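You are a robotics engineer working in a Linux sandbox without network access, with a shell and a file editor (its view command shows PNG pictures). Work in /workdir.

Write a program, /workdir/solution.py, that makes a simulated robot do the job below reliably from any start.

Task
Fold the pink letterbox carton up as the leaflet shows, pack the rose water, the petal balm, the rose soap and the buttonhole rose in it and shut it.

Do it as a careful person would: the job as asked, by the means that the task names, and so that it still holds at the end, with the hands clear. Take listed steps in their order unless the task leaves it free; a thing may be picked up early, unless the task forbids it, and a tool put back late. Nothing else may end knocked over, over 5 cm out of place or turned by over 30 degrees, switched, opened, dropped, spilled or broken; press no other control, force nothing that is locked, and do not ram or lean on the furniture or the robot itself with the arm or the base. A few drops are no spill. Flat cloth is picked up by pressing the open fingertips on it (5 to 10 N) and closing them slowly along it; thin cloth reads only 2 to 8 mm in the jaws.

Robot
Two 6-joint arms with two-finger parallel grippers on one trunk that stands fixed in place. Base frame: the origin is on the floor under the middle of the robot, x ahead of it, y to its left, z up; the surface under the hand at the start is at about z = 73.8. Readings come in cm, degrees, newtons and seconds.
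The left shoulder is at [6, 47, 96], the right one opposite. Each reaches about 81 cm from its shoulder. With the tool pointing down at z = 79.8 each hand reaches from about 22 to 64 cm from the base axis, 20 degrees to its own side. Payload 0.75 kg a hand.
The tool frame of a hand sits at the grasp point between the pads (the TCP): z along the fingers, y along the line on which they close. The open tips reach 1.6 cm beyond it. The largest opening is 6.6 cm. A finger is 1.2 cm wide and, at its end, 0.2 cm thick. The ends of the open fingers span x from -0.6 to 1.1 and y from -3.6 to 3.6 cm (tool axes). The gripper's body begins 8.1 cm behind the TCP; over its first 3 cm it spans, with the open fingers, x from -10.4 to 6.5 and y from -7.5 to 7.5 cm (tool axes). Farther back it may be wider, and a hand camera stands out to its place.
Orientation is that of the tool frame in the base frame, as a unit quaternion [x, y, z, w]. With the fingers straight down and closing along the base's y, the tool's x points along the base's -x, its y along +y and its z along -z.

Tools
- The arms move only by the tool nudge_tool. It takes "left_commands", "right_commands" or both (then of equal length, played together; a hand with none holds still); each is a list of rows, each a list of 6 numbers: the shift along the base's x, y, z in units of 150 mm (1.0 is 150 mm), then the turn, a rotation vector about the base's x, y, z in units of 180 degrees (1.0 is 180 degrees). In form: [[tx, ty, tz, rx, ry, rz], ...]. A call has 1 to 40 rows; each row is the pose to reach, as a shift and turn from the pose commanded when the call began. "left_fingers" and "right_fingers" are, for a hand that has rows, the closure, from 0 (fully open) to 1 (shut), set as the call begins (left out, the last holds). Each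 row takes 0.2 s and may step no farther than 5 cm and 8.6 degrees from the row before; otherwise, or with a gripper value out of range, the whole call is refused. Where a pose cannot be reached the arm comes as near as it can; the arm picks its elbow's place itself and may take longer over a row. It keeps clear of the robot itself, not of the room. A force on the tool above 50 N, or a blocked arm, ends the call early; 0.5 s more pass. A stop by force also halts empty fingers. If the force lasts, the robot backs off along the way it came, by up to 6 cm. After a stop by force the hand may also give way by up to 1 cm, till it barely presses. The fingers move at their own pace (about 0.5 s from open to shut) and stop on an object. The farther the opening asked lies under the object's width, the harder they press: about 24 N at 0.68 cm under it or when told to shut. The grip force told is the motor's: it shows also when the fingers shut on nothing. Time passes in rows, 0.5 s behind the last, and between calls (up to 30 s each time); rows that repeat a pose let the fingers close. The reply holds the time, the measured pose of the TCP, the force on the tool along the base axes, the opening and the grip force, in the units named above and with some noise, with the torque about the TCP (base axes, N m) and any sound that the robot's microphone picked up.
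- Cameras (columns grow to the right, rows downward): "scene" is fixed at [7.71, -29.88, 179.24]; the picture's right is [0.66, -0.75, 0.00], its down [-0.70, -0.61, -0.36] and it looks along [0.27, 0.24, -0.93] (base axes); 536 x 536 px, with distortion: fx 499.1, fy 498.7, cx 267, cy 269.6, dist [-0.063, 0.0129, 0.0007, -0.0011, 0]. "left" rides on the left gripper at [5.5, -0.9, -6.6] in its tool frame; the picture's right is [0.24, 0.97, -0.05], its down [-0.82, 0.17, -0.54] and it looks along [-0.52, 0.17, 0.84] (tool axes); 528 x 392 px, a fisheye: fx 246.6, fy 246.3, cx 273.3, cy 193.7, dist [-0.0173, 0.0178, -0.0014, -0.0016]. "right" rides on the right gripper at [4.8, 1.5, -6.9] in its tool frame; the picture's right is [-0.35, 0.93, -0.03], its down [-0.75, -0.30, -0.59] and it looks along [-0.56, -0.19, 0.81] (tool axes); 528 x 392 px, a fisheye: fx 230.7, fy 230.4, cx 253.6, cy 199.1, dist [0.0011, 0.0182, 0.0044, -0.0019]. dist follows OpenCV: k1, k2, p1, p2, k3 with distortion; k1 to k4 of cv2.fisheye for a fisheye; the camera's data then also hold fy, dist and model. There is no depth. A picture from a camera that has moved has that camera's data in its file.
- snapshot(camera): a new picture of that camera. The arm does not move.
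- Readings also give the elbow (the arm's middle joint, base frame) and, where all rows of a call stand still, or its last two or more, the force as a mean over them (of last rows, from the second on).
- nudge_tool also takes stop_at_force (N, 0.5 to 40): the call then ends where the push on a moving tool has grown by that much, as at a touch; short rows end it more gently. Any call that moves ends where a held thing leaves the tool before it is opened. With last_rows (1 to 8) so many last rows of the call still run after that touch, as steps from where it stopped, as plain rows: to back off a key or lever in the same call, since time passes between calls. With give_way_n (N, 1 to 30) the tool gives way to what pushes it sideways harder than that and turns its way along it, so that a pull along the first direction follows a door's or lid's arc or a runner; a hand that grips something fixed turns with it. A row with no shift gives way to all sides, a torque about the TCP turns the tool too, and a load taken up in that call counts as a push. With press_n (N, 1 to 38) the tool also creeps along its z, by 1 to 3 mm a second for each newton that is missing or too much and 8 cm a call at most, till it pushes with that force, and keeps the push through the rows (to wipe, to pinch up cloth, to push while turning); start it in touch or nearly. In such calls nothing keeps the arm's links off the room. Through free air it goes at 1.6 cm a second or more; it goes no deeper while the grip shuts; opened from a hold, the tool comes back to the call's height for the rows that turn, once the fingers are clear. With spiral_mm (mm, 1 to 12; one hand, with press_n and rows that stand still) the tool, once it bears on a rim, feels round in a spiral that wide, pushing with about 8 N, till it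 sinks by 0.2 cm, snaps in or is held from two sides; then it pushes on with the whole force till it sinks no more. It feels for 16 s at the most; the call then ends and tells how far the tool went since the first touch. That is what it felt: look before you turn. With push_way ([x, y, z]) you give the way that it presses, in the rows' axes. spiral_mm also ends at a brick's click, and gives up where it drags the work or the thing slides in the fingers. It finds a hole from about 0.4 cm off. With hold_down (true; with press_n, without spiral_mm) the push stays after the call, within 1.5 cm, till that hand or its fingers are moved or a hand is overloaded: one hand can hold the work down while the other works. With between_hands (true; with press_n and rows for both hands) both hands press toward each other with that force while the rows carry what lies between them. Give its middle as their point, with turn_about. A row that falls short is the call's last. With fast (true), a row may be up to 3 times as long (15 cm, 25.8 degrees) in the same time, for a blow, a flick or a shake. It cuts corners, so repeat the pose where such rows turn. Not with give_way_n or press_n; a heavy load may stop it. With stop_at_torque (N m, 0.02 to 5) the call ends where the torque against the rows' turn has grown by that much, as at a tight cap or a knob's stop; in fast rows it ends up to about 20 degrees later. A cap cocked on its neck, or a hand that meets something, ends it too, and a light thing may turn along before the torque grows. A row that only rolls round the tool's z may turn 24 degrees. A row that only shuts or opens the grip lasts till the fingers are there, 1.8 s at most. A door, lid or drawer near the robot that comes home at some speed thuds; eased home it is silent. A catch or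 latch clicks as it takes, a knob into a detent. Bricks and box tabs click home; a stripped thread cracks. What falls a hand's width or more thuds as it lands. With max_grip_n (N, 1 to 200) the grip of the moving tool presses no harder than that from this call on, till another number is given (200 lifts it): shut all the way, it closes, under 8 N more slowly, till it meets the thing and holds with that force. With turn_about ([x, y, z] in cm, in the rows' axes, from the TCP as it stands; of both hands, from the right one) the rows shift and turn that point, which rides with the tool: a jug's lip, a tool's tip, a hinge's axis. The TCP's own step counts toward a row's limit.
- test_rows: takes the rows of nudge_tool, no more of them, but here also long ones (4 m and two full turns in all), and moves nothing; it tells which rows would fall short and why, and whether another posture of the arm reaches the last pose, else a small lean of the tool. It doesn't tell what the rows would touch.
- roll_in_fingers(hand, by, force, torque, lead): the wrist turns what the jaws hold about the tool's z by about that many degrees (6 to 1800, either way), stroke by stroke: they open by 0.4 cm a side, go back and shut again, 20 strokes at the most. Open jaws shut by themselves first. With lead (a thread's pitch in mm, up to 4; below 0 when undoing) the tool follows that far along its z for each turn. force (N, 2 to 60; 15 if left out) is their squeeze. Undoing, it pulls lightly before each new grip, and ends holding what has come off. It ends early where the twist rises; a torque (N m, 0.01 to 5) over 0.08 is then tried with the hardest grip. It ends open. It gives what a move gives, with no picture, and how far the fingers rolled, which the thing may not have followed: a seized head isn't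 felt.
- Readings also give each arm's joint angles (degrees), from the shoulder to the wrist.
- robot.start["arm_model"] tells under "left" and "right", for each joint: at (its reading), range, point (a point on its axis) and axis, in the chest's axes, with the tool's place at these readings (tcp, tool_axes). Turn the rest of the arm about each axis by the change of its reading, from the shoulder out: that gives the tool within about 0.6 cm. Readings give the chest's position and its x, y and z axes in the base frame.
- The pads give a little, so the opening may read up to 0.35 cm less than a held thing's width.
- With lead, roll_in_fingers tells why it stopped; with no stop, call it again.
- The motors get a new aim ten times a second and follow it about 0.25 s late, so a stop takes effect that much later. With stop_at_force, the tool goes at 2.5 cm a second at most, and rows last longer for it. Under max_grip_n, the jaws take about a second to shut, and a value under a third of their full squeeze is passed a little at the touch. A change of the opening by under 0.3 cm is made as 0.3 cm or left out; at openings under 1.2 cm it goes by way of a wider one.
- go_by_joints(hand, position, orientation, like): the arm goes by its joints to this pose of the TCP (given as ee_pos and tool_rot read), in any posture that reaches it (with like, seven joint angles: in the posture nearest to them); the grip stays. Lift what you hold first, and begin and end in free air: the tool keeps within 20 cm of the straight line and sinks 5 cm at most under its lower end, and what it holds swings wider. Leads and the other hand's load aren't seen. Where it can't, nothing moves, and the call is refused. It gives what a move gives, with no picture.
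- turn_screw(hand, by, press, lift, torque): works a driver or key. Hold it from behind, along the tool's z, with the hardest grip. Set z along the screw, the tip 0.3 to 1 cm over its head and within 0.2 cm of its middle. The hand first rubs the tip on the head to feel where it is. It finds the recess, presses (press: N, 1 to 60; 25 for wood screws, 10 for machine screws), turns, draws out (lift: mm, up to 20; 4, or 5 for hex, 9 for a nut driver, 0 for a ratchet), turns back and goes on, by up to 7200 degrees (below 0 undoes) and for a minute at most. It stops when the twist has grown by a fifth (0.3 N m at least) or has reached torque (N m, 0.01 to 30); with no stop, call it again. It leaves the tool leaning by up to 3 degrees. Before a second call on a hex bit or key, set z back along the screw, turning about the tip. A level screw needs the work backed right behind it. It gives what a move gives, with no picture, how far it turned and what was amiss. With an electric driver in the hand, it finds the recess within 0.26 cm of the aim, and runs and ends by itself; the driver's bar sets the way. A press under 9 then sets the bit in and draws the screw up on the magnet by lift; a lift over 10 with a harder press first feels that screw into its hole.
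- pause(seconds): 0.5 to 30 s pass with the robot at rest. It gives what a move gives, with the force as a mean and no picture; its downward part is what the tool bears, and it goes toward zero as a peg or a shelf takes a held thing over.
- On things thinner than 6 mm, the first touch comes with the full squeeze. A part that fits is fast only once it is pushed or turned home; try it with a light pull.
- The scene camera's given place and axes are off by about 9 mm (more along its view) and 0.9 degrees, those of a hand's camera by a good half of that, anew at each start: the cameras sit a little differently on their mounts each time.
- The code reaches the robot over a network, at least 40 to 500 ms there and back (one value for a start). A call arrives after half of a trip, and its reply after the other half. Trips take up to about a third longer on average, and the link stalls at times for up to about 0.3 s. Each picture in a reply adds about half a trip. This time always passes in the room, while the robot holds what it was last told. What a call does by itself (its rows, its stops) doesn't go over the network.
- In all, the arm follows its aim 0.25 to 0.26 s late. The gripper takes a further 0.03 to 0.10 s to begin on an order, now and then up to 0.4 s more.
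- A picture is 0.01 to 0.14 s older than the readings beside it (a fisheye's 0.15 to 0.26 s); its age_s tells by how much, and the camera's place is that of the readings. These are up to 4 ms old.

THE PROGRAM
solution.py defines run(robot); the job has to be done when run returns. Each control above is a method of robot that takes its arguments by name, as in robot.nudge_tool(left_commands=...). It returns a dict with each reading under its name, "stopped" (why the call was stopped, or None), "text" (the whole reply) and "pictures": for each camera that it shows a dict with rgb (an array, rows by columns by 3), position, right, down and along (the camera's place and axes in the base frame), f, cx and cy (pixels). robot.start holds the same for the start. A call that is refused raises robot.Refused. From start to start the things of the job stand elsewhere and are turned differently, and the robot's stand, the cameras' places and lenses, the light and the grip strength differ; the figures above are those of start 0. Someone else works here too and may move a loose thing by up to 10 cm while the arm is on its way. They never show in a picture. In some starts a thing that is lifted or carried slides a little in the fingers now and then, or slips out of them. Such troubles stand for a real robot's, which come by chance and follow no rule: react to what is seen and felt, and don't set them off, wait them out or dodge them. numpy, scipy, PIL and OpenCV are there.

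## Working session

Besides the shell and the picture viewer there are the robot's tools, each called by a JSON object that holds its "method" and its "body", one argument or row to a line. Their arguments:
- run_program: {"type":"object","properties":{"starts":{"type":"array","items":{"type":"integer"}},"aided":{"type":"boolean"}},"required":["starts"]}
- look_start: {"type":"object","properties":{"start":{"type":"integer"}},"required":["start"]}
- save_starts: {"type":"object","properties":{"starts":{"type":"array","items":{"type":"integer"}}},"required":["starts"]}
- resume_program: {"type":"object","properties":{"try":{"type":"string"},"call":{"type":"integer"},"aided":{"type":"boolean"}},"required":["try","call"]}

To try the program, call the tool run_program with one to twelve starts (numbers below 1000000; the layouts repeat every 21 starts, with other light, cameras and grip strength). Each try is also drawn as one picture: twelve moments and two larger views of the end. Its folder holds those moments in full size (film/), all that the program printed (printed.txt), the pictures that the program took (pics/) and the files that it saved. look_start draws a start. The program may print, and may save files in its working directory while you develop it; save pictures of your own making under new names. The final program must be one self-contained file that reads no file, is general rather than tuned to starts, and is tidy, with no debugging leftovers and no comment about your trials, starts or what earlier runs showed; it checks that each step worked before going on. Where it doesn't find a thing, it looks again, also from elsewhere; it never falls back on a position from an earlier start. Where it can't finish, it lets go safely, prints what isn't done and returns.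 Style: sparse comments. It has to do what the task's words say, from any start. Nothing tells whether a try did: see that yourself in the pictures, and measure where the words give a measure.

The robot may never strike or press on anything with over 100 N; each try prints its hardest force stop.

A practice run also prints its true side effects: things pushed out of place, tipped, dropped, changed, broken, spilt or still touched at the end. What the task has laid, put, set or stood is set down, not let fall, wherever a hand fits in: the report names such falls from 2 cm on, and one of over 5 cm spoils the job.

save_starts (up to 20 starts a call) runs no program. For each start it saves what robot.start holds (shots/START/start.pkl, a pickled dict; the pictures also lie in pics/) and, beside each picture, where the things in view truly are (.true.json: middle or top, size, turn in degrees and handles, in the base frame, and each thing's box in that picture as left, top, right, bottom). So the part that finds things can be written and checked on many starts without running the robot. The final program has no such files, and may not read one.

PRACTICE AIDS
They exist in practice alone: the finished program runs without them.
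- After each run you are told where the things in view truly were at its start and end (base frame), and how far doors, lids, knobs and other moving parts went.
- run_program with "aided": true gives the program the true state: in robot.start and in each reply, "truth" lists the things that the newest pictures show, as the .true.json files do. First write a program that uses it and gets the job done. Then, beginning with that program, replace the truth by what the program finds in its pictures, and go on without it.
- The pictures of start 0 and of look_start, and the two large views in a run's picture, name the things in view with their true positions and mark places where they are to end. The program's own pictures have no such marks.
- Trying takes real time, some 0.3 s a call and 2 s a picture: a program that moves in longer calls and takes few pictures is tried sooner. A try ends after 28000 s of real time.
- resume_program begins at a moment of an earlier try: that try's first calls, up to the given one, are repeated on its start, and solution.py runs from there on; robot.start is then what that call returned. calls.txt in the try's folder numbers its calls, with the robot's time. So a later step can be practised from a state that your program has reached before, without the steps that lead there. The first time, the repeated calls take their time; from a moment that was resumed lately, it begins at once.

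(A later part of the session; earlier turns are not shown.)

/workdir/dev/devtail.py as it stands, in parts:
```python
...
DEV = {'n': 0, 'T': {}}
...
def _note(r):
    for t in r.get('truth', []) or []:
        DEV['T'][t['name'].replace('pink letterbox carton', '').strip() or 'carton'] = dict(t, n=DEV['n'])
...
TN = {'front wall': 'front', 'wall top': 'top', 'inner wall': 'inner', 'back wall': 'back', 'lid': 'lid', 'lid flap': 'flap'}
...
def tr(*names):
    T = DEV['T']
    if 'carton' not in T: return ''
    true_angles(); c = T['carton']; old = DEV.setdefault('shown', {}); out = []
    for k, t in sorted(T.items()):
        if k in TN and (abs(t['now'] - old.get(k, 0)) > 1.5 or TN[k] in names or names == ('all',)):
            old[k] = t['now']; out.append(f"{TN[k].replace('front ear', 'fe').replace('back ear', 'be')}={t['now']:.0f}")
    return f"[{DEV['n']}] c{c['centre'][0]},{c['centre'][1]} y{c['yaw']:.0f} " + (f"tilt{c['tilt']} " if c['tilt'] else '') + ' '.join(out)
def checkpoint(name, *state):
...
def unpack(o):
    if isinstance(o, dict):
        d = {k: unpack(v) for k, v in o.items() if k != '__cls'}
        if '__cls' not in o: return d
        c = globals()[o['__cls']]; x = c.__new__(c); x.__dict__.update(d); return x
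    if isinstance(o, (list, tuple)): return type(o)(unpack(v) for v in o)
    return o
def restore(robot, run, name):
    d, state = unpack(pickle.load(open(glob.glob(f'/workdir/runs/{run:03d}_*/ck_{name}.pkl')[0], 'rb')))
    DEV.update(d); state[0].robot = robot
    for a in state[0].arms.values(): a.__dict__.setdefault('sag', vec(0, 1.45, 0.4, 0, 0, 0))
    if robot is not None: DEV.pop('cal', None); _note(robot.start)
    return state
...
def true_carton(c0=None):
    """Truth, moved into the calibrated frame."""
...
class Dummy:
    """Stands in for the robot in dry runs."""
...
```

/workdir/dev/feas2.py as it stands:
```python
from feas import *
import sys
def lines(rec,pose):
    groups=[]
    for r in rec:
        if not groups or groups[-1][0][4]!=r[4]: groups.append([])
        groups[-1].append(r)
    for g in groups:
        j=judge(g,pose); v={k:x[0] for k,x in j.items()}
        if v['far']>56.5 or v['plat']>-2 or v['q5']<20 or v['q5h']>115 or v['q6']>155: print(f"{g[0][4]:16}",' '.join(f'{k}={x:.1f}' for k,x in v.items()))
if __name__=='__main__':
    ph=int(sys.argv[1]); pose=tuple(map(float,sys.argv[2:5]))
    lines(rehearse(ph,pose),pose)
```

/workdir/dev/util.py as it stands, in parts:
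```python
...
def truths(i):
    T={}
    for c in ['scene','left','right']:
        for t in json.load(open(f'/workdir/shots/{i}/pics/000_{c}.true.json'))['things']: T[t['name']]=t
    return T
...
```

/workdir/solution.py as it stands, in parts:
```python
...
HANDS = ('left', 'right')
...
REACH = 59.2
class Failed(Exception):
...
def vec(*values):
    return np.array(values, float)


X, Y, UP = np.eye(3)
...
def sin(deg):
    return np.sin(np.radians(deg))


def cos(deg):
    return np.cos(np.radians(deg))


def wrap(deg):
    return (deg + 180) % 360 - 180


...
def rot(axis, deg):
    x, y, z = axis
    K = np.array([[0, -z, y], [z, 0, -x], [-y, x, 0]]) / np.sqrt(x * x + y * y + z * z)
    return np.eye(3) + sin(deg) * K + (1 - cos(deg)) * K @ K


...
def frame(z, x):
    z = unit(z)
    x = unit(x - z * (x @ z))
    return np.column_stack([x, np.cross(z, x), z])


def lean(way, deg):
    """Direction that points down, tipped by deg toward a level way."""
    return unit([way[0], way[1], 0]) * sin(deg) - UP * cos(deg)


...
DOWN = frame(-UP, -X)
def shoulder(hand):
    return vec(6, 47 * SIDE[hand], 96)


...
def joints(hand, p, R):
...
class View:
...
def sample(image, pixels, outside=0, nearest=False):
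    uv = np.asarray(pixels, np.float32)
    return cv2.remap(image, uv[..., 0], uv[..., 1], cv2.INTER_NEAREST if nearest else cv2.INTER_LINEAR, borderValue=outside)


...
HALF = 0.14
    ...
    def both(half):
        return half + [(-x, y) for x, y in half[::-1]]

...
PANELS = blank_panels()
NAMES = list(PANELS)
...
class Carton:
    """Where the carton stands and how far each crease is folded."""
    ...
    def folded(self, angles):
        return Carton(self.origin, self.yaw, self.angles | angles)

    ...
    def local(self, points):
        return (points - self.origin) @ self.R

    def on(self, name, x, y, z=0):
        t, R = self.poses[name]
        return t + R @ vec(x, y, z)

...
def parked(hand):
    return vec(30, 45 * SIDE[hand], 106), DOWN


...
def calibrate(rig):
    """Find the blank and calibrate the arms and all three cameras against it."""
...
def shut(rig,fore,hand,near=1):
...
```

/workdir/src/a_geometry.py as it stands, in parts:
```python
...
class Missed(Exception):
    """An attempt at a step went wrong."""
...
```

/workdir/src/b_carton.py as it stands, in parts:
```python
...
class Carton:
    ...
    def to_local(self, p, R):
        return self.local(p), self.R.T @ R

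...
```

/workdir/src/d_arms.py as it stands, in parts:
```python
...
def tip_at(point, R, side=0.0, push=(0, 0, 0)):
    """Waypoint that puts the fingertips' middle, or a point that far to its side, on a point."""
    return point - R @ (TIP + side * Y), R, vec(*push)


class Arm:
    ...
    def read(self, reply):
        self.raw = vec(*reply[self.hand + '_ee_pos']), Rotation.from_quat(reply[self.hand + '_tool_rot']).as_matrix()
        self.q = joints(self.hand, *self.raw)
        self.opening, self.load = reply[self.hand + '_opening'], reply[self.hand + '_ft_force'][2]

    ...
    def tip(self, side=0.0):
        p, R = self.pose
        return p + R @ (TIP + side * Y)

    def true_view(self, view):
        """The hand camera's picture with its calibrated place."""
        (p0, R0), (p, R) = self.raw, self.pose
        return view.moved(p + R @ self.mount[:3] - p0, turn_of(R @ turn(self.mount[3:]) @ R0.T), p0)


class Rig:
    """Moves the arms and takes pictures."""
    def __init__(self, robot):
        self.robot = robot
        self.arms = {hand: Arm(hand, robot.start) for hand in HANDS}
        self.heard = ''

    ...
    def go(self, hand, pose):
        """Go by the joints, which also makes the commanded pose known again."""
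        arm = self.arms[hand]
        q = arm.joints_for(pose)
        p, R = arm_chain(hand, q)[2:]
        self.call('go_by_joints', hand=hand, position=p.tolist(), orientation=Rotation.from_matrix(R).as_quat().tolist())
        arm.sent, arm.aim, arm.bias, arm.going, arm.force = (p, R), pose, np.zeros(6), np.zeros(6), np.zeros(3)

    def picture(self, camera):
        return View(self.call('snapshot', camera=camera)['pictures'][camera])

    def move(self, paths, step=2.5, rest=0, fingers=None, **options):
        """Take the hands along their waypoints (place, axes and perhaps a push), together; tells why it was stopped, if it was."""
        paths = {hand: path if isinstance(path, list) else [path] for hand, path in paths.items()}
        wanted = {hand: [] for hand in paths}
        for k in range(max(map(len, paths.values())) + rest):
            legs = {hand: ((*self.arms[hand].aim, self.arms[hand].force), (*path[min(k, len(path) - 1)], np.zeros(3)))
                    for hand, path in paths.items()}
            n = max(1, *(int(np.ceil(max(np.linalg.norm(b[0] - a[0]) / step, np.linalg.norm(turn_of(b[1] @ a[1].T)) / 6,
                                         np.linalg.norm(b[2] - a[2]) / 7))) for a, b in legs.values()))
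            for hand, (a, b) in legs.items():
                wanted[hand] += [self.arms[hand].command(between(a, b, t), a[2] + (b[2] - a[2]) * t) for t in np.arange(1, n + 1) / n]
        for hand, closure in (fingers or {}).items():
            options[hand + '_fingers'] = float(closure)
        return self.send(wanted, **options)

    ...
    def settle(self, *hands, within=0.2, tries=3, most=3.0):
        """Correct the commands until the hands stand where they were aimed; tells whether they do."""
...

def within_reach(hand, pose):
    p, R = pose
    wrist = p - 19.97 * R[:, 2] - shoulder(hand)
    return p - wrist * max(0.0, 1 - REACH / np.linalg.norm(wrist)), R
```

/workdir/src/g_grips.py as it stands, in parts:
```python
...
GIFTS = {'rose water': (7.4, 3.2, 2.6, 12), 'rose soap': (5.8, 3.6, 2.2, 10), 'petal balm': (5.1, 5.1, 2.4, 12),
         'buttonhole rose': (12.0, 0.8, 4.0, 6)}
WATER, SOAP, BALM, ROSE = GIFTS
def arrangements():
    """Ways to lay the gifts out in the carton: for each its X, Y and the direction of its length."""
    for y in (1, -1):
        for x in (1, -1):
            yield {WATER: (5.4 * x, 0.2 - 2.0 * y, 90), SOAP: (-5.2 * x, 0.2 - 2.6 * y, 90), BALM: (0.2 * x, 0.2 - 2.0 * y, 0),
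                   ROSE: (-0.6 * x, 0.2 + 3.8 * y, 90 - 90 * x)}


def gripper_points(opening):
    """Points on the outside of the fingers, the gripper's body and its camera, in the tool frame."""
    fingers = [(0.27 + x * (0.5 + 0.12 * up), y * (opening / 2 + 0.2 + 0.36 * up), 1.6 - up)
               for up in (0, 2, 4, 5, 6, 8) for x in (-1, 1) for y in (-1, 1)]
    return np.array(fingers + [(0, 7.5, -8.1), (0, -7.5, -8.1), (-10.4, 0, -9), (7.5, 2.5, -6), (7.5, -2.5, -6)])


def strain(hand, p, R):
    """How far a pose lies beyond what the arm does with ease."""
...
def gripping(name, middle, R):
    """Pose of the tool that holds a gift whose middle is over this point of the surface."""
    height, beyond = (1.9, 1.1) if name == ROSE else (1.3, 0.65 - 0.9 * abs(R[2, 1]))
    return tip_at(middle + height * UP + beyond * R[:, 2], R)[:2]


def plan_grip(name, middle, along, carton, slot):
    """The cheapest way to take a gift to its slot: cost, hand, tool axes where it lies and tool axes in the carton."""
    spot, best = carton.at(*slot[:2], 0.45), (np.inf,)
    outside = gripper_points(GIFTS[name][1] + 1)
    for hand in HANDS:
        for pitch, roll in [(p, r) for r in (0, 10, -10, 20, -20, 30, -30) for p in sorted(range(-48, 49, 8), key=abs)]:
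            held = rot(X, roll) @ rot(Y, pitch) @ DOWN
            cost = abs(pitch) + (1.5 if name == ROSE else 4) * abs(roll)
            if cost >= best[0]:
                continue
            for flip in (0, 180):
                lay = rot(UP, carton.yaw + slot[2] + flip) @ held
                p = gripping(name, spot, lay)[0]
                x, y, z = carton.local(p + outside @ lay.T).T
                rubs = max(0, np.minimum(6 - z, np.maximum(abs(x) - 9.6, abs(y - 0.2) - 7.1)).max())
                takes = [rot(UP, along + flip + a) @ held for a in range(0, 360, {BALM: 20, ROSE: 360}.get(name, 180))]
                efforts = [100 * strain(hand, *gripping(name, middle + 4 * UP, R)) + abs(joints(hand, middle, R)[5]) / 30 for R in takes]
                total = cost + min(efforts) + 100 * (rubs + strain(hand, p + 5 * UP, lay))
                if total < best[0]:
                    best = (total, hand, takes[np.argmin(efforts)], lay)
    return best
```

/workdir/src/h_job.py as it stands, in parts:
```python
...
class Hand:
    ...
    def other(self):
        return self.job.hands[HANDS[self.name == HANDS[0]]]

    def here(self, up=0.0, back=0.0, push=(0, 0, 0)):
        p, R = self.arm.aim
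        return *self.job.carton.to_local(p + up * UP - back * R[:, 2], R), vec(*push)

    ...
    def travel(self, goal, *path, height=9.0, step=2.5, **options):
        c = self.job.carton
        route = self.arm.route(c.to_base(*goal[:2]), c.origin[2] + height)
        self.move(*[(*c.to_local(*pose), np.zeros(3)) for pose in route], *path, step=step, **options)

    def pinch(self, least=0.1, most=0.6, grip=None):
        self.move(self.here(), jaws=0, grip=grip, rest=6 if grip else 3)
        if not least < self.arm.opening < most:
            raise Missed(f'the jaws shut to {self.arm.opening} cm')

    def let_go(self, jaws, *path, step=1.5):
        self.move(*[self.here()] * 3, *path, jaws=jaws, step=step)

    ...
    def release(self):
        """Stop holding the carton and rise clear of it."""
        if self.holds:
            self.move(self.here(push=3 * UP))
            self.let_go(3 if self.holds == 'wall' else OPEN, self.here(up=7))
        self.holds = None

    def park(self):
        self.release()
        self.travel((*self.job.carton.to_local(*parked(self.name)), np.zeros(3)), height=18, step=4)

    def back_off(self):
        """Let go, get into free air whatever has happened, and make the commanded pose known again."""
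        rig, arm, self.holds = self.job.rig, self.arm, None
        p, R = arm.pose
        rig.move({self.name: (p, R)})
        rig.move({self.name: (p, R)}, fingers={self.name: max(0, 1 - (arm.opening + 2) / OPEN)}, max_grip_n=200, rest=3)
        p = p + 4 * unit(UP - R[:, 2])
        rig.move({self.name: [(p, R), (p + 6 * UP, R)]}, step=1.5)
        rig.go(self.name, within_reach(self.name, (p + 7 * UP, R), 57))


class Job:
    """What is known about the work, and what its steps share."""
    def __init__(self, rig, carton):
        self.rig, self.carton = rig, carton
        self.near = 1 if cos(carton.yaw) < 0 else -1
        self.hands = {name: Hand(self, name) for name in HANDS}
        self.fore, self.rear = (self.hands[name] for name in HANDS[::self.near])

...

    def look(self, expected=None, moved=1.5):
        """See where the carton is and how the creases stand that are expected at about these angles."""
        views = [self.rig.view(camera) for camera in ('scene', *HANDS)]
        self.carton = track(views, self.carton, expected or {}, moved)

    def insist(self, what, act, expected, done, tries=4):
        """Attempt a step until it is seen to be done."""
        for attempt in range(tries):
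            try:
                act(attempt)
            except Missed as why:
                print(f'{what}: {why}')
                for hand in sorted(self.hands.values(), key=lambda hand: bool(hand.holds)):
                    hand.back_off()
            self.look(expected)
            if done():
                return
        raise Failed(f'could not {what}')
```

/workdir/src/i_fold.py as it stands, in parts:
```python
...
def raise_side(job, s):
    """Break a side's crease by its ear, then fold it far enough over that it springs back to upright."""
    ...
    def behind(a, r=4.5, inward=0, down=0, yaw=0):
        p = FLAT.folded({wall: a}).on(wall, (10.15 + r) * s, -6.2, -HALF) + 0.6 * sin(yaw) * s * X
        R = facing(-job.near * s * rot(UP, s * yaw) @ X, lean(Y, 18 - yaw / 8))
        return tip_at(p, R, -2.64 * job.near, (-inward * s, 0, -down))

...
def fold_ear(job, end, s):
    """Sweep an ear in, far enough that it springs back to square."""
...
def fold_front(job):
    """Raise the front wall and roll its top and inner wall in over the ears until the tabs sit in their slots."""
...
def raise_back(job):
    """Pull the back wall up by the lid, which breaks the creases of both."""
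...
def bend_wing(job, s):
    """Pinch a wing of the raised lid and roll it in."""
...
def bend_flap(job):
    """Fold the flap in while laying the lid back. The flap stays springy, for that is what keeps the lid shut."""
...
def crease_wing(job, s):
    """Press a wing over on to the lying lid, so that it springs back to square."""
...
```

View /workdir/v/tops.png

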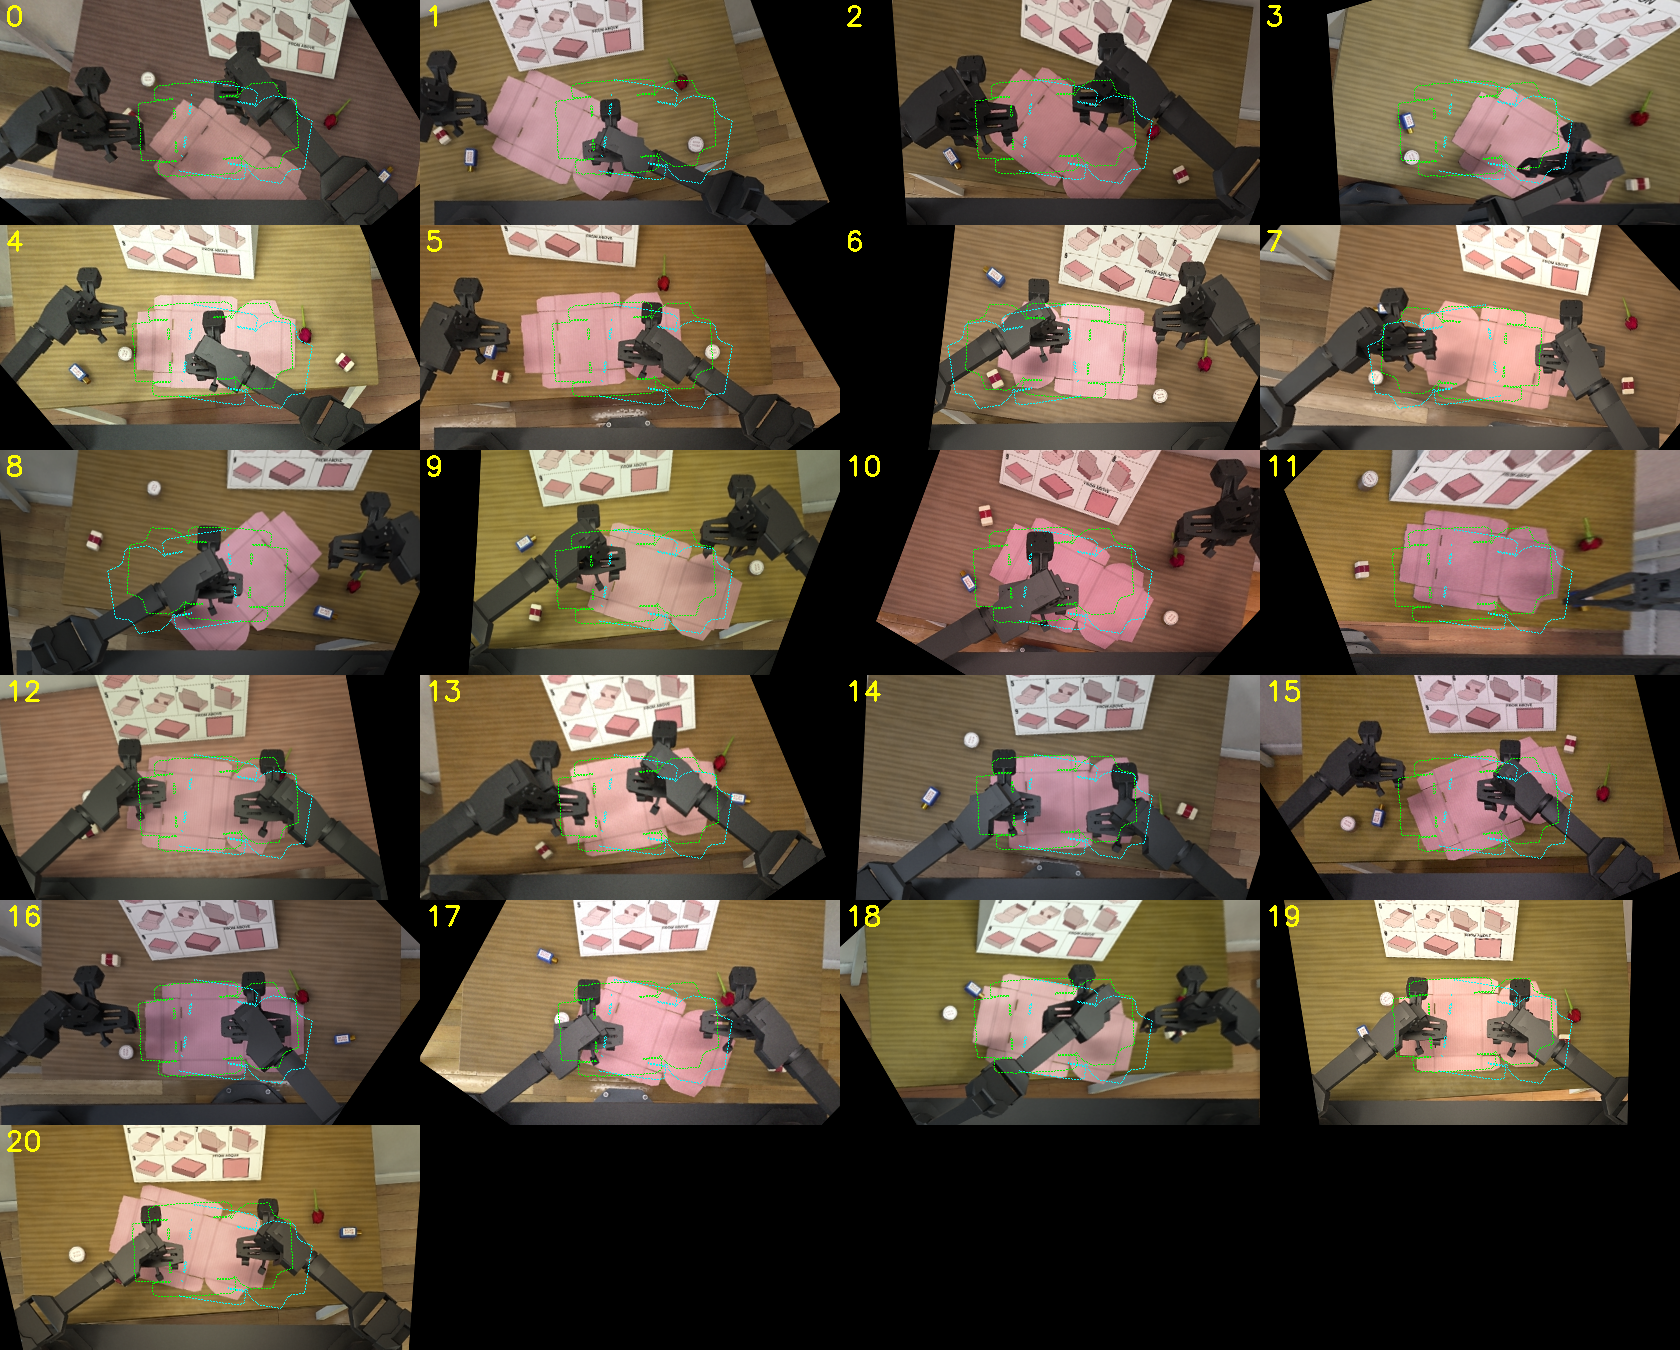

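```bash
cd /workdir
python3 - <<'E'
import re
def sub(f,a,b,n=1):
    s=open(f).read(); assert a in s,(f,a); open(f,'w').write(s.replace(a,b) if n==0 else s.replace(a,b,n))
sub('src/d_arms.py','''def within_reach(hand, pose):''','''def within_reach(hand, pose, reach=REACH):''')
sub('src/d_arms.py','1 - REACH / np','1 - reach / np')
sub('src/d_arms.py','''    def move(self, paths, step''','''    def view(self, camera):
        """A new picture, with the camera in its calibrated place."""
        view = self.picture(camera)
        if camera in HANDS:
            return self.arms[camera].true_view(view)
        view.p, view.R = self.scene.p, self.scene.R
        return view

    def move(self, paths, step''')
sub('src/d_arms.py',"self.heard = ''","self.scene, self.heard = None, ''")
s=open('src/g_grips.py').read()
s=s[:s.index('def plan_grip')]+'''def plan_grip(name, lying, goal, carton):
    """The cheapest way to take a gift from one (middle, direction) to another: cost, hand and the tool axes at both."""
    outside, best = gripper_points(GIFTS[name][1] + 1), (np.inf,)

    def effort(hand, middle, R):
        p = gripping(name, middle, R)[0]
        x, y, z = carton.local(np.vstack([p + outside @ R.T, middle])).T
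        beyond = np.maximum(abs(x) - 9.6, abs(y - 0.2) - 7.1)
        rubs = max(0, np.minimum(6 - z, beyond).max()) * (beyond[-1] < 0)
        return 100 * (rubs + strain(hand, p + 4.5 * UP, R)) + abs(joints(hand, p, R)[5]) / 30

    for hand in HANDS:
        for pitch, roll in [(p, r) for r in (0, 10, -10, 20, -20, 30, -30) for p in sorted(range(-48, 49, 8), key=abs)]:
            held = rot(X, roll) @ rot(Y, pitch) @ DOWN
            cost = abs(pitch) + (1.5 if name == ROSE else 4) * abs(roll)
            if cost >= best[0] or max(np.linalg.norm((p - shoulder(hand))[:2]) for p in (lying[0], goal[0])) > 76:
                continue
            for flip in (0, 180):
                lay = rot(UP, goal[1] + flip) @ held
                takes = [rot(UP, lying[1] + flip + a) @ held for a in range(0, 360, {BALM: 20, ROSE: 360}.get(name, 180))]
                efforts = [effort(hand, lying[0], R) for R in takes]
                total = cost + min(efforts) + effort(hand, goal[0], lay)
                if total < best[0]:
                    best = (total, hand, takes[np.argmin(efforts)], lay)
    return best


'''
open('src/g_grips.py','w').write(s)
sub('src/h_job.py','''        self.travel((*self.job.carton.to_local(*parked(self.name)), np.zeros(3)), height=18, step=4)''','''        if np.linalg.norm(self.arm.aim[0] - parked(self.name)[0]) > 1:
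            self.travel(self.job.fixed(*parked(self.name)), height=18, step=4, jaws=OPEN)''')
sub('src/h_job.py','''[(*c.to_local(*pose), np.zeros(3)) for pose in route]''','''[self.job.fixed(*pose) for pose in route]''')
sub('src/h_job.py','''    def look(self''','''    def fixed(self, p, R, push=(0, 0, 0)):
        """Waypoint for a pose and a push in the base frame."""
        return *self.carton.to_local(p, R), vec(*push) @ self.carton.R

    def look(self''')
sub('src/h_job.py','''        views = [self.rig.view(camera) for camera in ('scene', *HANDS)]
        self.carton = track(views, self.carton, expected or {}, moved)
''','''        self.views = [self.rig.view(camera) for camera in ('scene', *HANDS)]
        self.carton = track(self.views, self.carton, expected or {}, moved)

    def look_around(self):
        """Clear the view and see where the carton and the gifts are."""
        for hand in self.hands.values():
            hand.release()
        for hand in self.hands.values():
            hand.park()
        self.look()
        self.gifts = find_gifts(self.views, self.carton)
''')
sub('src/h_job.py','''        self.rig, self.carton = rig, carton
''','''        self.rig, self.carton, self.views, self.gifts = rig, carton, [], {}
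''')
sub('src/i_fold.py','lean(Y, 18 - yaw / 8)','lean(Y, 18 - yaw / 8 + (s != job.near) * max(0, 70 - a) / 8)')
E
cat > src/j_pack.py <<'E'
# ---------------------------------------------------------------- moving the gifts and the carton

def carry(job, name, goal, height):
    """Take a gift to a (middle, direction) and set it down there."""
    def at(middle, R, up=0.0):
        return job.fixed(*gripping(name, middle + up * UP, R))

    _, width, _, force = GIFTS[name]
    hand = None
    for _ in range(4):
        middle, along = job.gifts[name]
        plan = plan_grip(name, job.gifts[name], goal, job.carton)
        if plan[0] > 400:
            raise Missed(f'the {name} is out of reach')
        if hand and hand.name != plan[1]:
            hand.park()
        hand, take, lay = job.hands[plan[1]], *plan[2:]
        hand.travel(at(middle, take, 6), height=14, step=4, jaws=OPEN)
        job.rig.settle(hand.name, within=0.3)
        job.gifts[name] = locate_gift(name, job.rig.view(hand.name), middle, job.carton)
        twist = {BALM: 0, ROSE: wrap(job.gifts[name][1] - along)}.get(name, wrap(2 * (job.gifts[name][1] - along)) / 2)
        if np.linalg.norm(job.gifts[name][0] - middle) < 1.5 and abs(twist) < 12:
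            break
    else:
        raise Missed(f'the {name} is not where it seemed')
    middle, take = job.gifts[name][0], rot(UP, twist) @ take
    hand.move(at(middle, take, 4), at(middle, take), step=1.2, jaws=width + 3)
    hand.pinch(width - 0.45, width + 0.8, force)
    jaws = hand.arm.opening + 1
    try:
        hand.travel(at(goal[0], lay, height - 2), height=height)
        job.rig.settle(hand.name)
        hand.move(at(goal[0], lay))
    except Missed:
        if hand.arm.opening > jaws - 1.4:
            job.rig.go(hand.name, gripping(name, middle + 12 * UP, take))
            hand.move(at(middle, take))
        raise
    hand.let_go(jaws, at(goal[0], lay, 9))
    job.gifts[name] = goal


def footprint(name, middle, along):
    """A gift as a row of discs: their middles and their radius."""
    length, width = GIFTS[name][:2]
    radius = max(width, 4.4 * (name == ROSE)) / 2
    return middle[:2] + np.linspace(radius - length / 2, length / 2 - radius, 5)[:, None] * [cos(along), sin(along)], radius


def clearance(areas):
    """Function that tells how far points lie from the convex hulls of some sets of points."""
    free = np.ones((260, 400), np.uint8)
    for points in areas:
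        cv2.fillConvexPoly(free, cv2.convexHull(np.round(2 * points[:, 1::-1] + [200, 40]).astype(np.int32)), 0)
    distance = cv2.distanceTransform(free, cv2.DIST_L2, 5) / 2
    return lambda points: sample(distance, 2 * points[None, :, ::-1] + [200, 40]).min()


def sliding(carton, goal, n):
    return [Carton(carton.origin + (goal.origin - carton.origin) * t, carton.yaw + wrap(goal.yaw - carton.yaw) * t, carton.angles)
            for t in np.linspace(0, 1, n + 1)]


def work_place(job, stage):
    """Where the arms can best fold the carton's front (stage 0) or its back (1), and the room that the fingers need there."""
    c = job.carton
    x = np.clip(c.origin[0], 42, 43.5 - stage)
    place = Carton((x, job.near * (4.5 + 1.3 * (x - 42)) * (1 - stage), c.origin[2]), 90 + job.near * (90 - 9 * stage), c.angles)
    boxes = [(-4, 4, -25, 0), (-18, 18, -20, 0)] if stage == 0 else [(-7, 0, 0, 39), (-15, 15, -11, 15)]
    return place, [np.array([place.at(x * job.near, y, 0) for x in box[:2] for y in box[2:]]) for box in boxes]


def room_needed(job, stage):
    place, areas = work_place(job, stage)
    return areas + [np.array([c.on(name, x, y) for x, y in PANELS[name][3]]) for c in sliding(job.carton, place, 12) for name in NAMES]


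def free_spot(job, name, stage):
    """The nearest place on bare table where a gift is out of the way."""
    middle, along = job.gifts[name]
    others = [footprint(other, *lying)[0] for other, lying in job.gifts.items() if other != name]
    now, later, apart = clearance(room_needed(job, stage)), clearance(room_needed(job, 1)), clearance(others)
    known = clearance([np.vstack([*others, middle[:2], *(area[:, :2] for area in room_needed(job, 0))])])
    bare = bare_table(job.views, job.carton)
    spots = []
    for x in range(30, 66, 2):
        for y in range(-60, 61, 2):
            for twist in {BALM: (0,), ROSE: (0, -45, 45, -90, 90)}.get(name, (0, -45, 45, 90)):
                spot = vec(x, y, job.carton.origin[2]), along + twist
                discs, radius = footprint(name, *spot)
                if now(discs) > radius + 2.2 and apart(discs) > radius + 6:
                    doubt = max(known(disc[None]) for disc in discs[::2]) + 15 * (1 - bare(discs, radius + 2))
                    spots.append((np.linalg.norm(spot[0] - middle) + abs(twist) / 20 + 0.3 * doubt ** 2 + 25 * (later(discs) < radius + 2.2), spot))
    for _, spot in sorted(spots, key=lambda spot: spot[0])[:40]:
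        if plan_grip(name, job.gifts[name], spot, job.carton)[0] < 150:
            return spot
    raise Missed(f'there is no room for the {name}')


def make_room(job, stage):
    """Put the gifts aside that lie where the carton is to go."""
    def in_the_way():
        job.look_around()
        distance = clearance(room_needed(job, stage))
        return [name for name, lying in job.gifts.items() for discs, radius in [footprint(name, *lying)] if distance(discs) < radius + 1]

    job.until('make room', in_the_way, lambda name: carry(job, name, free_spot(job, name, stage), 8.5))


def slide(job, stage):
    """Slide the carton to its place under a fingertip of each hand."""
    place = work_place(job, stage)[0]

    def path(hand, point):
        tips = [c.at(*point) for c in sliding(job.carton, place, 8)]
        ahead = (tips[-1] - tips[0]) * 2.5 / max(np.linalg.norm(tips[-1] - tips[0]), 0.5)
        stops = [(tips[0] + 3 * UP, 0 * UP), (tips[0], 0 * UP), (tips[0], -9 * UP), *[(p, ahead - 9 * UP) for p in tips],
                 *[(tips[-1], force * UP) for force in (-9, -6, -3, 0, 3)], (tips[-1] + 1.5 * UP, 0 * UP)]
        for p, push in stops:
            way = p - shoulder(hand.name)
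            tilt = np.degrees(np.arcsin(np.clip((np.linalg.norm(way[:2]) - 55) / 21.5, 0, 0.75)))
            yield job.fixed(*tip_at(p, frame(lean(way, tilt), -X), 0, push))

    def drag(attempt):
        fore, rear = list(path(job.fore, (0, -3, 0.3))), list(path(job.rear, (-6 * job.near, 25, 0.3)))
        job.rear.travel(rear[0], step=4, height=12, jaws=0)
        job.fore.travel(fore[0], step=4, height=12, jaws=0)
        job.fore.move(*fore[1:], other=rear[1:], step=0.7)
        job.carton = place
        job.fore.move(job.fore.here(up=8), job.tip((0, -17, 12), 10), other=[job.rear.here(up=10)], step=3)

    def there():
        return (abs(job.carton.origin - place.origin)[:2] < [0.8, 1.5]).all() and abs(wrap(job.carton.yaw - place.yaw)) < 2.5

    make_room(job, stage)
    if not there():
        job.insist('slide the carton into reach', drag, {}, there, tries=5)


def pack(job):
    def slot(layout, name):
        return job.carton.at(*layout[name][:2], 0.45), job.carton.yaw + layout[name][2]

    def unpacked():
        job.look_around()
        return [name for name in GIFTS if np.linalg.norm((job.gifts[name][0] - slot(layout, name)[0])[:2]) > 2.5]

    job.look_around()
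    layout = min(arrangements(), key=lambda layout: sum(plan_grip(name, job.gifts[name], slot(layout, name), job.carton)[0] for name in GIFTS))
    job.until('pack', unpacked, lambda name: carry(job, name, slot(layout, name), 10))


E
cat > src/l_run.py <<'E'
# ---------------------------------------------------------------- the job

def fold(job):
    near, far = job.near, -job.near
    slide(job, 0)
    for s in (far, near):
        raise_side(job, s)
    for s in (near, far):
        fold_ear(job, 'front', s)
    fold_front(job)
    slide(job, 1)
    for s in (near, far):
        fold_ear(job, 'back', s)
    raise_back(job)
    for s in (near, far):
        bend_wing(job, s)
    bend_flap(job)
    for s in (far, near):
        crease_wing(job, s)


def run(robot):
    rig = Rig(robot)
    try:
        job = Job(rig, calibrate(rig))
    except Failed as why:
        print(f'Nothing is done: {why}.')
        return
    steps = {'folding the carton': fold, 'packing the gifts': pack, 'shutting the lid': shut_lid}
    for k, step in enumerate(steps.values()):
        try:
            step(job)
        except (Failed, Missed) as why:
            job.back_off()
            print(f'Not done: {", ".join(list(steps)[k:])} ({why}).')
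            return
    print('The carton is folded, packed and shut.')
E
python3 - <<'E'
def sub(f,a,b,n=1):
    s=open(f).read(); assert a in s,(f,a); open(f,'w').write(s.replace(a,b) if n==0 else s.replace(a,b,n))
sub('/workdir/src/h_job.py','''                for hand in sorted(self.hands.values(), key=lambda hand: bool(hand.holds)):
                    hand.back_off()
''','''                self.back_off()
''')
sub('/workdir/src/h_job.py','''    def insist(''','''    def back_off(self):
        for hand in sorted(self.hands.values(), key=lambda hand: bool(hand.holds)):
            hand.back_off()

    def insist(''')
sub('/workdir/src/h_job.py','''        raise Failed(f'could not {what}')
''','''        raise Failed(f'could not {what}')

    def until(self, what, remaining, act, rounds=6):
        """Deal with the gifts that are seen to remain until there are none."""
        for _ in range(rounds):
            names = remaining()
            if not names:
                return
            try:
                for name in names:
                    act(name)
            except Missed as why:
                print(f'{what}: {why}')
                self.back_off()
        raise Failed(f'could not {what}')
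''')
sub('/workdir/src/j_pack.py','''        if hand and hand.name != plan[1]:
            hand.park()
        hand, take, lay = job.hands[plan[1]], *plan[2:]
''','''        hand, take, lay = job.hands[plan[1]], *plan[2:]
        hand.other.park()
''')
sub('/workdir/src/j_pack.py','''    hand = None
''','')
E
cat > dev/aid.py <<'E'
DEV['lenient'] = True
def _packview(v): return dict(v.__dict__, rgb=v.rgb.astype(np.uint8))
def _cs(c): return (c.origin, c.yaw, c.angles)
def _fresh(): return [TN[k] for k, t in DEV['T'].items() if k in TN and t['n'] > DEV['n'] - 3]
def _keep(kind, views, **kw):
    pickle.dump(dict(kind=kind, n=DEV['n'], views=[_packview(v) for v in views], what=DEV.get('what'), arms={h: (a.pose, a.opening, a.q) for h, a in DEV_JOB[0].rig.arms.items()}, **kw), open('looks.pkl', 'ab'))
DEV_JOB = [None]
def true_gift(name, table):
    t = DEV['T'][name]; p = vec(*t['centre']) + DEV['ref'][0]; p[2] = table
    a = t['yaw'] - 90 * (name == ROSE); hint = DEV_JOB[0].gifts.get(name, (0, 0))[1]
    return p, a + 180 * (name == ROSE and cos(a - hint) < 0)
def _aided(): return 'carton' in DEV['T']
USE = {'track': False, 'gifts': False}
_track = globals().get('track'); _find_gifts = globals().get('find_gifts'); _locate_gift = globals().get('locate_gift')
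def track(views, carton, expected, *a, **k):
    t = true_carton(carton) if _aided() else None
    c = _track(views, carton, expected, *a, **k) if USE['track'] else t
    _keep('track', views, prior=_cs(carton), expected=expected, truth=t and _cs(t), fresh=_fresh(), found=_cs(c))
    err = ''
    if t and c is not t:
        d = t.local(c.origin)[:2]
        err = ' ERR' + (f' {d.round(2)} {wrap(c.yaw - t.yaw):.1f}' if np.linalg.norm(d) > .25 or abs(wrap(c.yaw - t.yaw)) > 1.2 else '') + ''.join(f' {n}={c.angles[n]:.0f}/{t.angles[n]:.0f}' for n in _fresh() if abs(c.angles[n] - t.angles[n]) > (4 if n in expected else 10))
    print(f"{DEV['last']['time_s']:.0f}s {DEV.get('what', '')[:14]}", tr(*expected) if t else f"[{DEV['n']}] " + ' '.join(f'{n}={c.angles[n]:.0f}' for n in expected), err * (len(err) > 4))
    return c
def find_gifts(views, carton, *a, **k):
    t = {n: true_gift(n, carton.origin[2]) for n in GIFTS} if _aided() else None
    g = _find_gifts(views, carton, *a, **k) if USE['gifts'] else t
    _keep('gifts', [], truth=t, found=g, raw={n: DEV['T'].get(n) for n in GIFTS})
    if t and g is not t:
        for n in t:
            if n not in g or np.linalg.norm((g[n][0] - t[n][0])[:2]) > 1.5: print('  GIFT ERR', n, g.get(n), t[n])
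    return g
def locate_gift(name, view, middle, carton, *a, **k):
    t = true_gift(name, carton.origin[2]) if _aided() else None
    _keep('close', [view], name=name, prior=middle, truth=t, carton=_cs(carton), raw=DEV['T'].get(name))
    g = _locate_gift(name, view, middle, carton, *a, **k) if USE['gifts'] else t
    print(f"  [{DEV['n']}] {name[-5:]} at {g[0][:2].round(1)} {g[1]:.0f}", f'err {(g[0] - t[0])[:2].round(1)} {wrap(g[1] - t[1]):.0f}' if t and g is not t else '')
    return g
if 'bare_table' not in globals():
    def bare_table(views, carton): return lambda discs, r: float(discs[:, 0].max() + r < 60)
_init = Job.__init__
def _devinit(self, *a):
    _init(self, *a); DEV_JOB[0] = self
    if _aided(): true_carton(self.carton)
    save_state('cal')
Job.__init__ = _devinit
def save_state(name):
    job = DEV_JOB[0]; DEV.pop('cal', None); out, globals()['print'] = print, lambda *a, **k: None
    checkpoint(f"{DEV['n']}", job.rig, job.carton, {k: v for k, v in job.__dict__.items() if k not in ('rig', 'carton', 'hands', 'fore', 'rear', 'views')}, {h: x.holds for h, x in job.hands.items()})
    globals()['print'] = out
def load_state(robot, run, call):
    d, (rig, carton, rest, holds) = unpack(pickle.load(open(f'/workdir/runs/{run}/ck_{call}.pkl', 'rb')))
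    DEV.update(d); rig.robot = robot
    if robot is not None: _note(robot.start)
    job = Job.__new__(Job); _init(job, rig, carton); job.__dict__.update(rest); DEV_JOB[0] = job
    for h, x in holds.items(): job.hands[h].holds = x
    return job
_insist, _until = Job.insist, Job.until
def _devinsist(self, what, *a, **k):
    DEV['what'] = what; _insist(self, what, *a, **k); save_state(what); DEV['what'] = ''
def _devuntil(self, what, *a, **k):
    DEV['what'] = what; _until(self, what, *a, **k); save_state(what); DEV['what'] = ''
Job.insist, Job.until = _devinsist, _devuntil
full_run = run
E
cat > dev/exp.py <<'E'
def run(robot):
    rig = Rig(robot); job = Job(rig, calibrate(rig))
    slide(job, 0)
    raise_side(job, -job.near)
E
cat > build.sh <<'E'
#!/bin/bash
cd /workdir; cat src/*.py dev/devtail.py dev/aid.py dev/exp.py > solution.py; python3 -m py_compile solution.py
E
cat > dev/ed.py <<'E'
def sub(f,a,b,n=1):
    f='/workdir/'+f; s=open(f).read(); assert a in s,(f,a); open(f,'w').write(s.replace(a,b) if n==0 else s.replace(a,b,n))
E
./build.sh; cd dev; python3 - <<'E'
from lib import *
import time,lib
def bare_table(views, carton): return lambda discs, r: float(discs[:, 0].max() + r < 60)
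lib.bare_table=bare_table
rig,c=restore(Dummy(),30,'cal')
for i in range(21):
    T=truths(i); t=T['pink letterbox carton']; c=Carton(vec(*t['centre'])-HALF*UP,t['yaw'])
    job=Job(rig,c); t0=time.time(); out=''
    for n in GIFTS:
        p=vec(*T[n]['centre']); p[2]=c.origin[2]; a=T[n]['yaw']-90*(n==ROSE); job.gifts[n]=(p,a+180*(n==ROSE and cos(a)<0))
    for stage in (0,1):
        d=clearance(room_needed(job,stage))
        for n,l in list(job.gifts.items()):
            discs,r=footprint(n,*l)
            if d(discs)<r+1:
                s=free_spot(job,n,stage); out+=f' S{stage} {n[-5:]} {l[0][:2].round()}>{s[0][:2]} {wrap(s[1]):.0f};'; job.gifts[n]=s
        job.carton=work_place(job,stage)[0].folded({'side+':90,'side-':90,'front ear+':90,'front ear-':90,'front':90,'top':90,'inner':90})
    slot=lambda L,n:(job.carton.at(*L[n][:2],.45),job.carton.yaw+L[n][2])
    best=min(([round(plan_grip(n,job.gifts[n],slot(L,n),job.carton)[0]) for n in GIFTS] for L in arrangements()),key=sum)
    print(i,out,best,round(time.time()-t0,1))
E
```

```text
0  S0  soap [45. 26.]>[52. 30.] -136; S0  balm [58. 20.]>[32. 30.] 92; S1  rose [ 46. -42.]>[ 44. -44.] 4; [29, 4, 10, 2] 0.7
1  S0  balm [ 36. -21.]>[ 52. -34.] 84; S0  rose [ 60. -16.]>[ 40. -34.] 7; S1  rose [ 40. -34.]>[ 44. -44.] 7; [2, 28, 33, 4] 0.7
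2  S0  balm [45. 27.]>[52. 32.] 89; S0  rose [ 43. -36.]>[ 50. -38.] -128; [4, 29, 10, 3] 0.5
3  S0 water [44. 21.]>[52. 30.] -162; S0  balm [33. 21.]>[32. 30.] -156; [3, 29, 10, 4] 0.5
4  S0  balm [42. 28.]>[34. 32.] -15; S0  rose [ 51. -31.]>[ 50. -38.] 52; [3, 29, 10, 5] 0.5
5  S0  balm [ 42. -27.]>[ 52. -34.] 101; S0  rose [ 68. -11.]>[ 40. -32.] 0; S1  rose [ 40. -32.]>[ 50. -44.] 0; [2, 29, 36, 4] 0.8
6  S0  soap [34. 18.]>[54. 32.] 161; [142, 1, 20, 2] 0.6
7  S0  balm [34. 30.]>[50. 36.] 159; S1 water [56. 28.]>[50. 44.] -177; [18, 10, 7, 2] 0.4
8  [6, 18, 114, 13] 1.1
9  S1  balm [ 46. -41.]>[ 48. -42.] 11; [3, 28, 31, 5] 0.4
10  S0 water [41. 27.]>[34. 32.] 32; S0  soap [63. 21.]>[54. 32.] 11; [3, 32, 33, 4] 0.6
11  S1 water [ 35. -35.]>[ 30. -36.] 153; [29, 2, 75, 2] 1.2
12  S0  rose [ 54. -24.]>[ 52. -34.] 40; [28, 3, 10, 3] 0.4
13  S0  balm [59. 28.]>[54. 30.] 41; S0  rose [ 58. -31.]>[ 54. -38.] -117; S1 water [ 43. -36.]>[ 46. -46.] -54; [30, 4, 10, 6] 0.7
14  S0  balm [63. 26.]>[54. 30.] -16; S1  rose [ 39. -37.]>[ 52. -36.] 33; [2, 30, 10, 5] 0.5
15  S0 water [38. 30.]>[32. 30.] -14; [2, 27, 10, 4] 0.4
16  S0  balm [34. 27.]>[32. 30.] 179; S0  rose [ 55. -30.]>[ 52. -36.] 28; [12, 53, 10, 5] 0.6
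17  S0  balm [45. 23.]>[52. 30.] -112; [85, 13, 10, 2] 0.4
18  S0 water [54. 25.]>[56. 32.] -82; S0  balm [47. 34.]>[46. 36.] -74; S1  soap [ 41. -41.]>[ 40. -44.] 150; [4, 29, 10, 4] 0.6
19  S0  soap [ 37. -31.]>[ 36. -34.] -1; S0  balm [51. 27.]>[54. 32.] 138; S0  rose [ 49. -33.]>[ 52. -36.] 23; S1  soap [ 36. -34.]>[ 30. -36.] -1; [3, 29, 10, 4] 0.8
20  S0  soap [34. 30.]>[32. 32.] 63; [30, 4, 10, 3] 0.4
```

```bash
cd /workdir && ./build.sh
```

```text
(no output)
```

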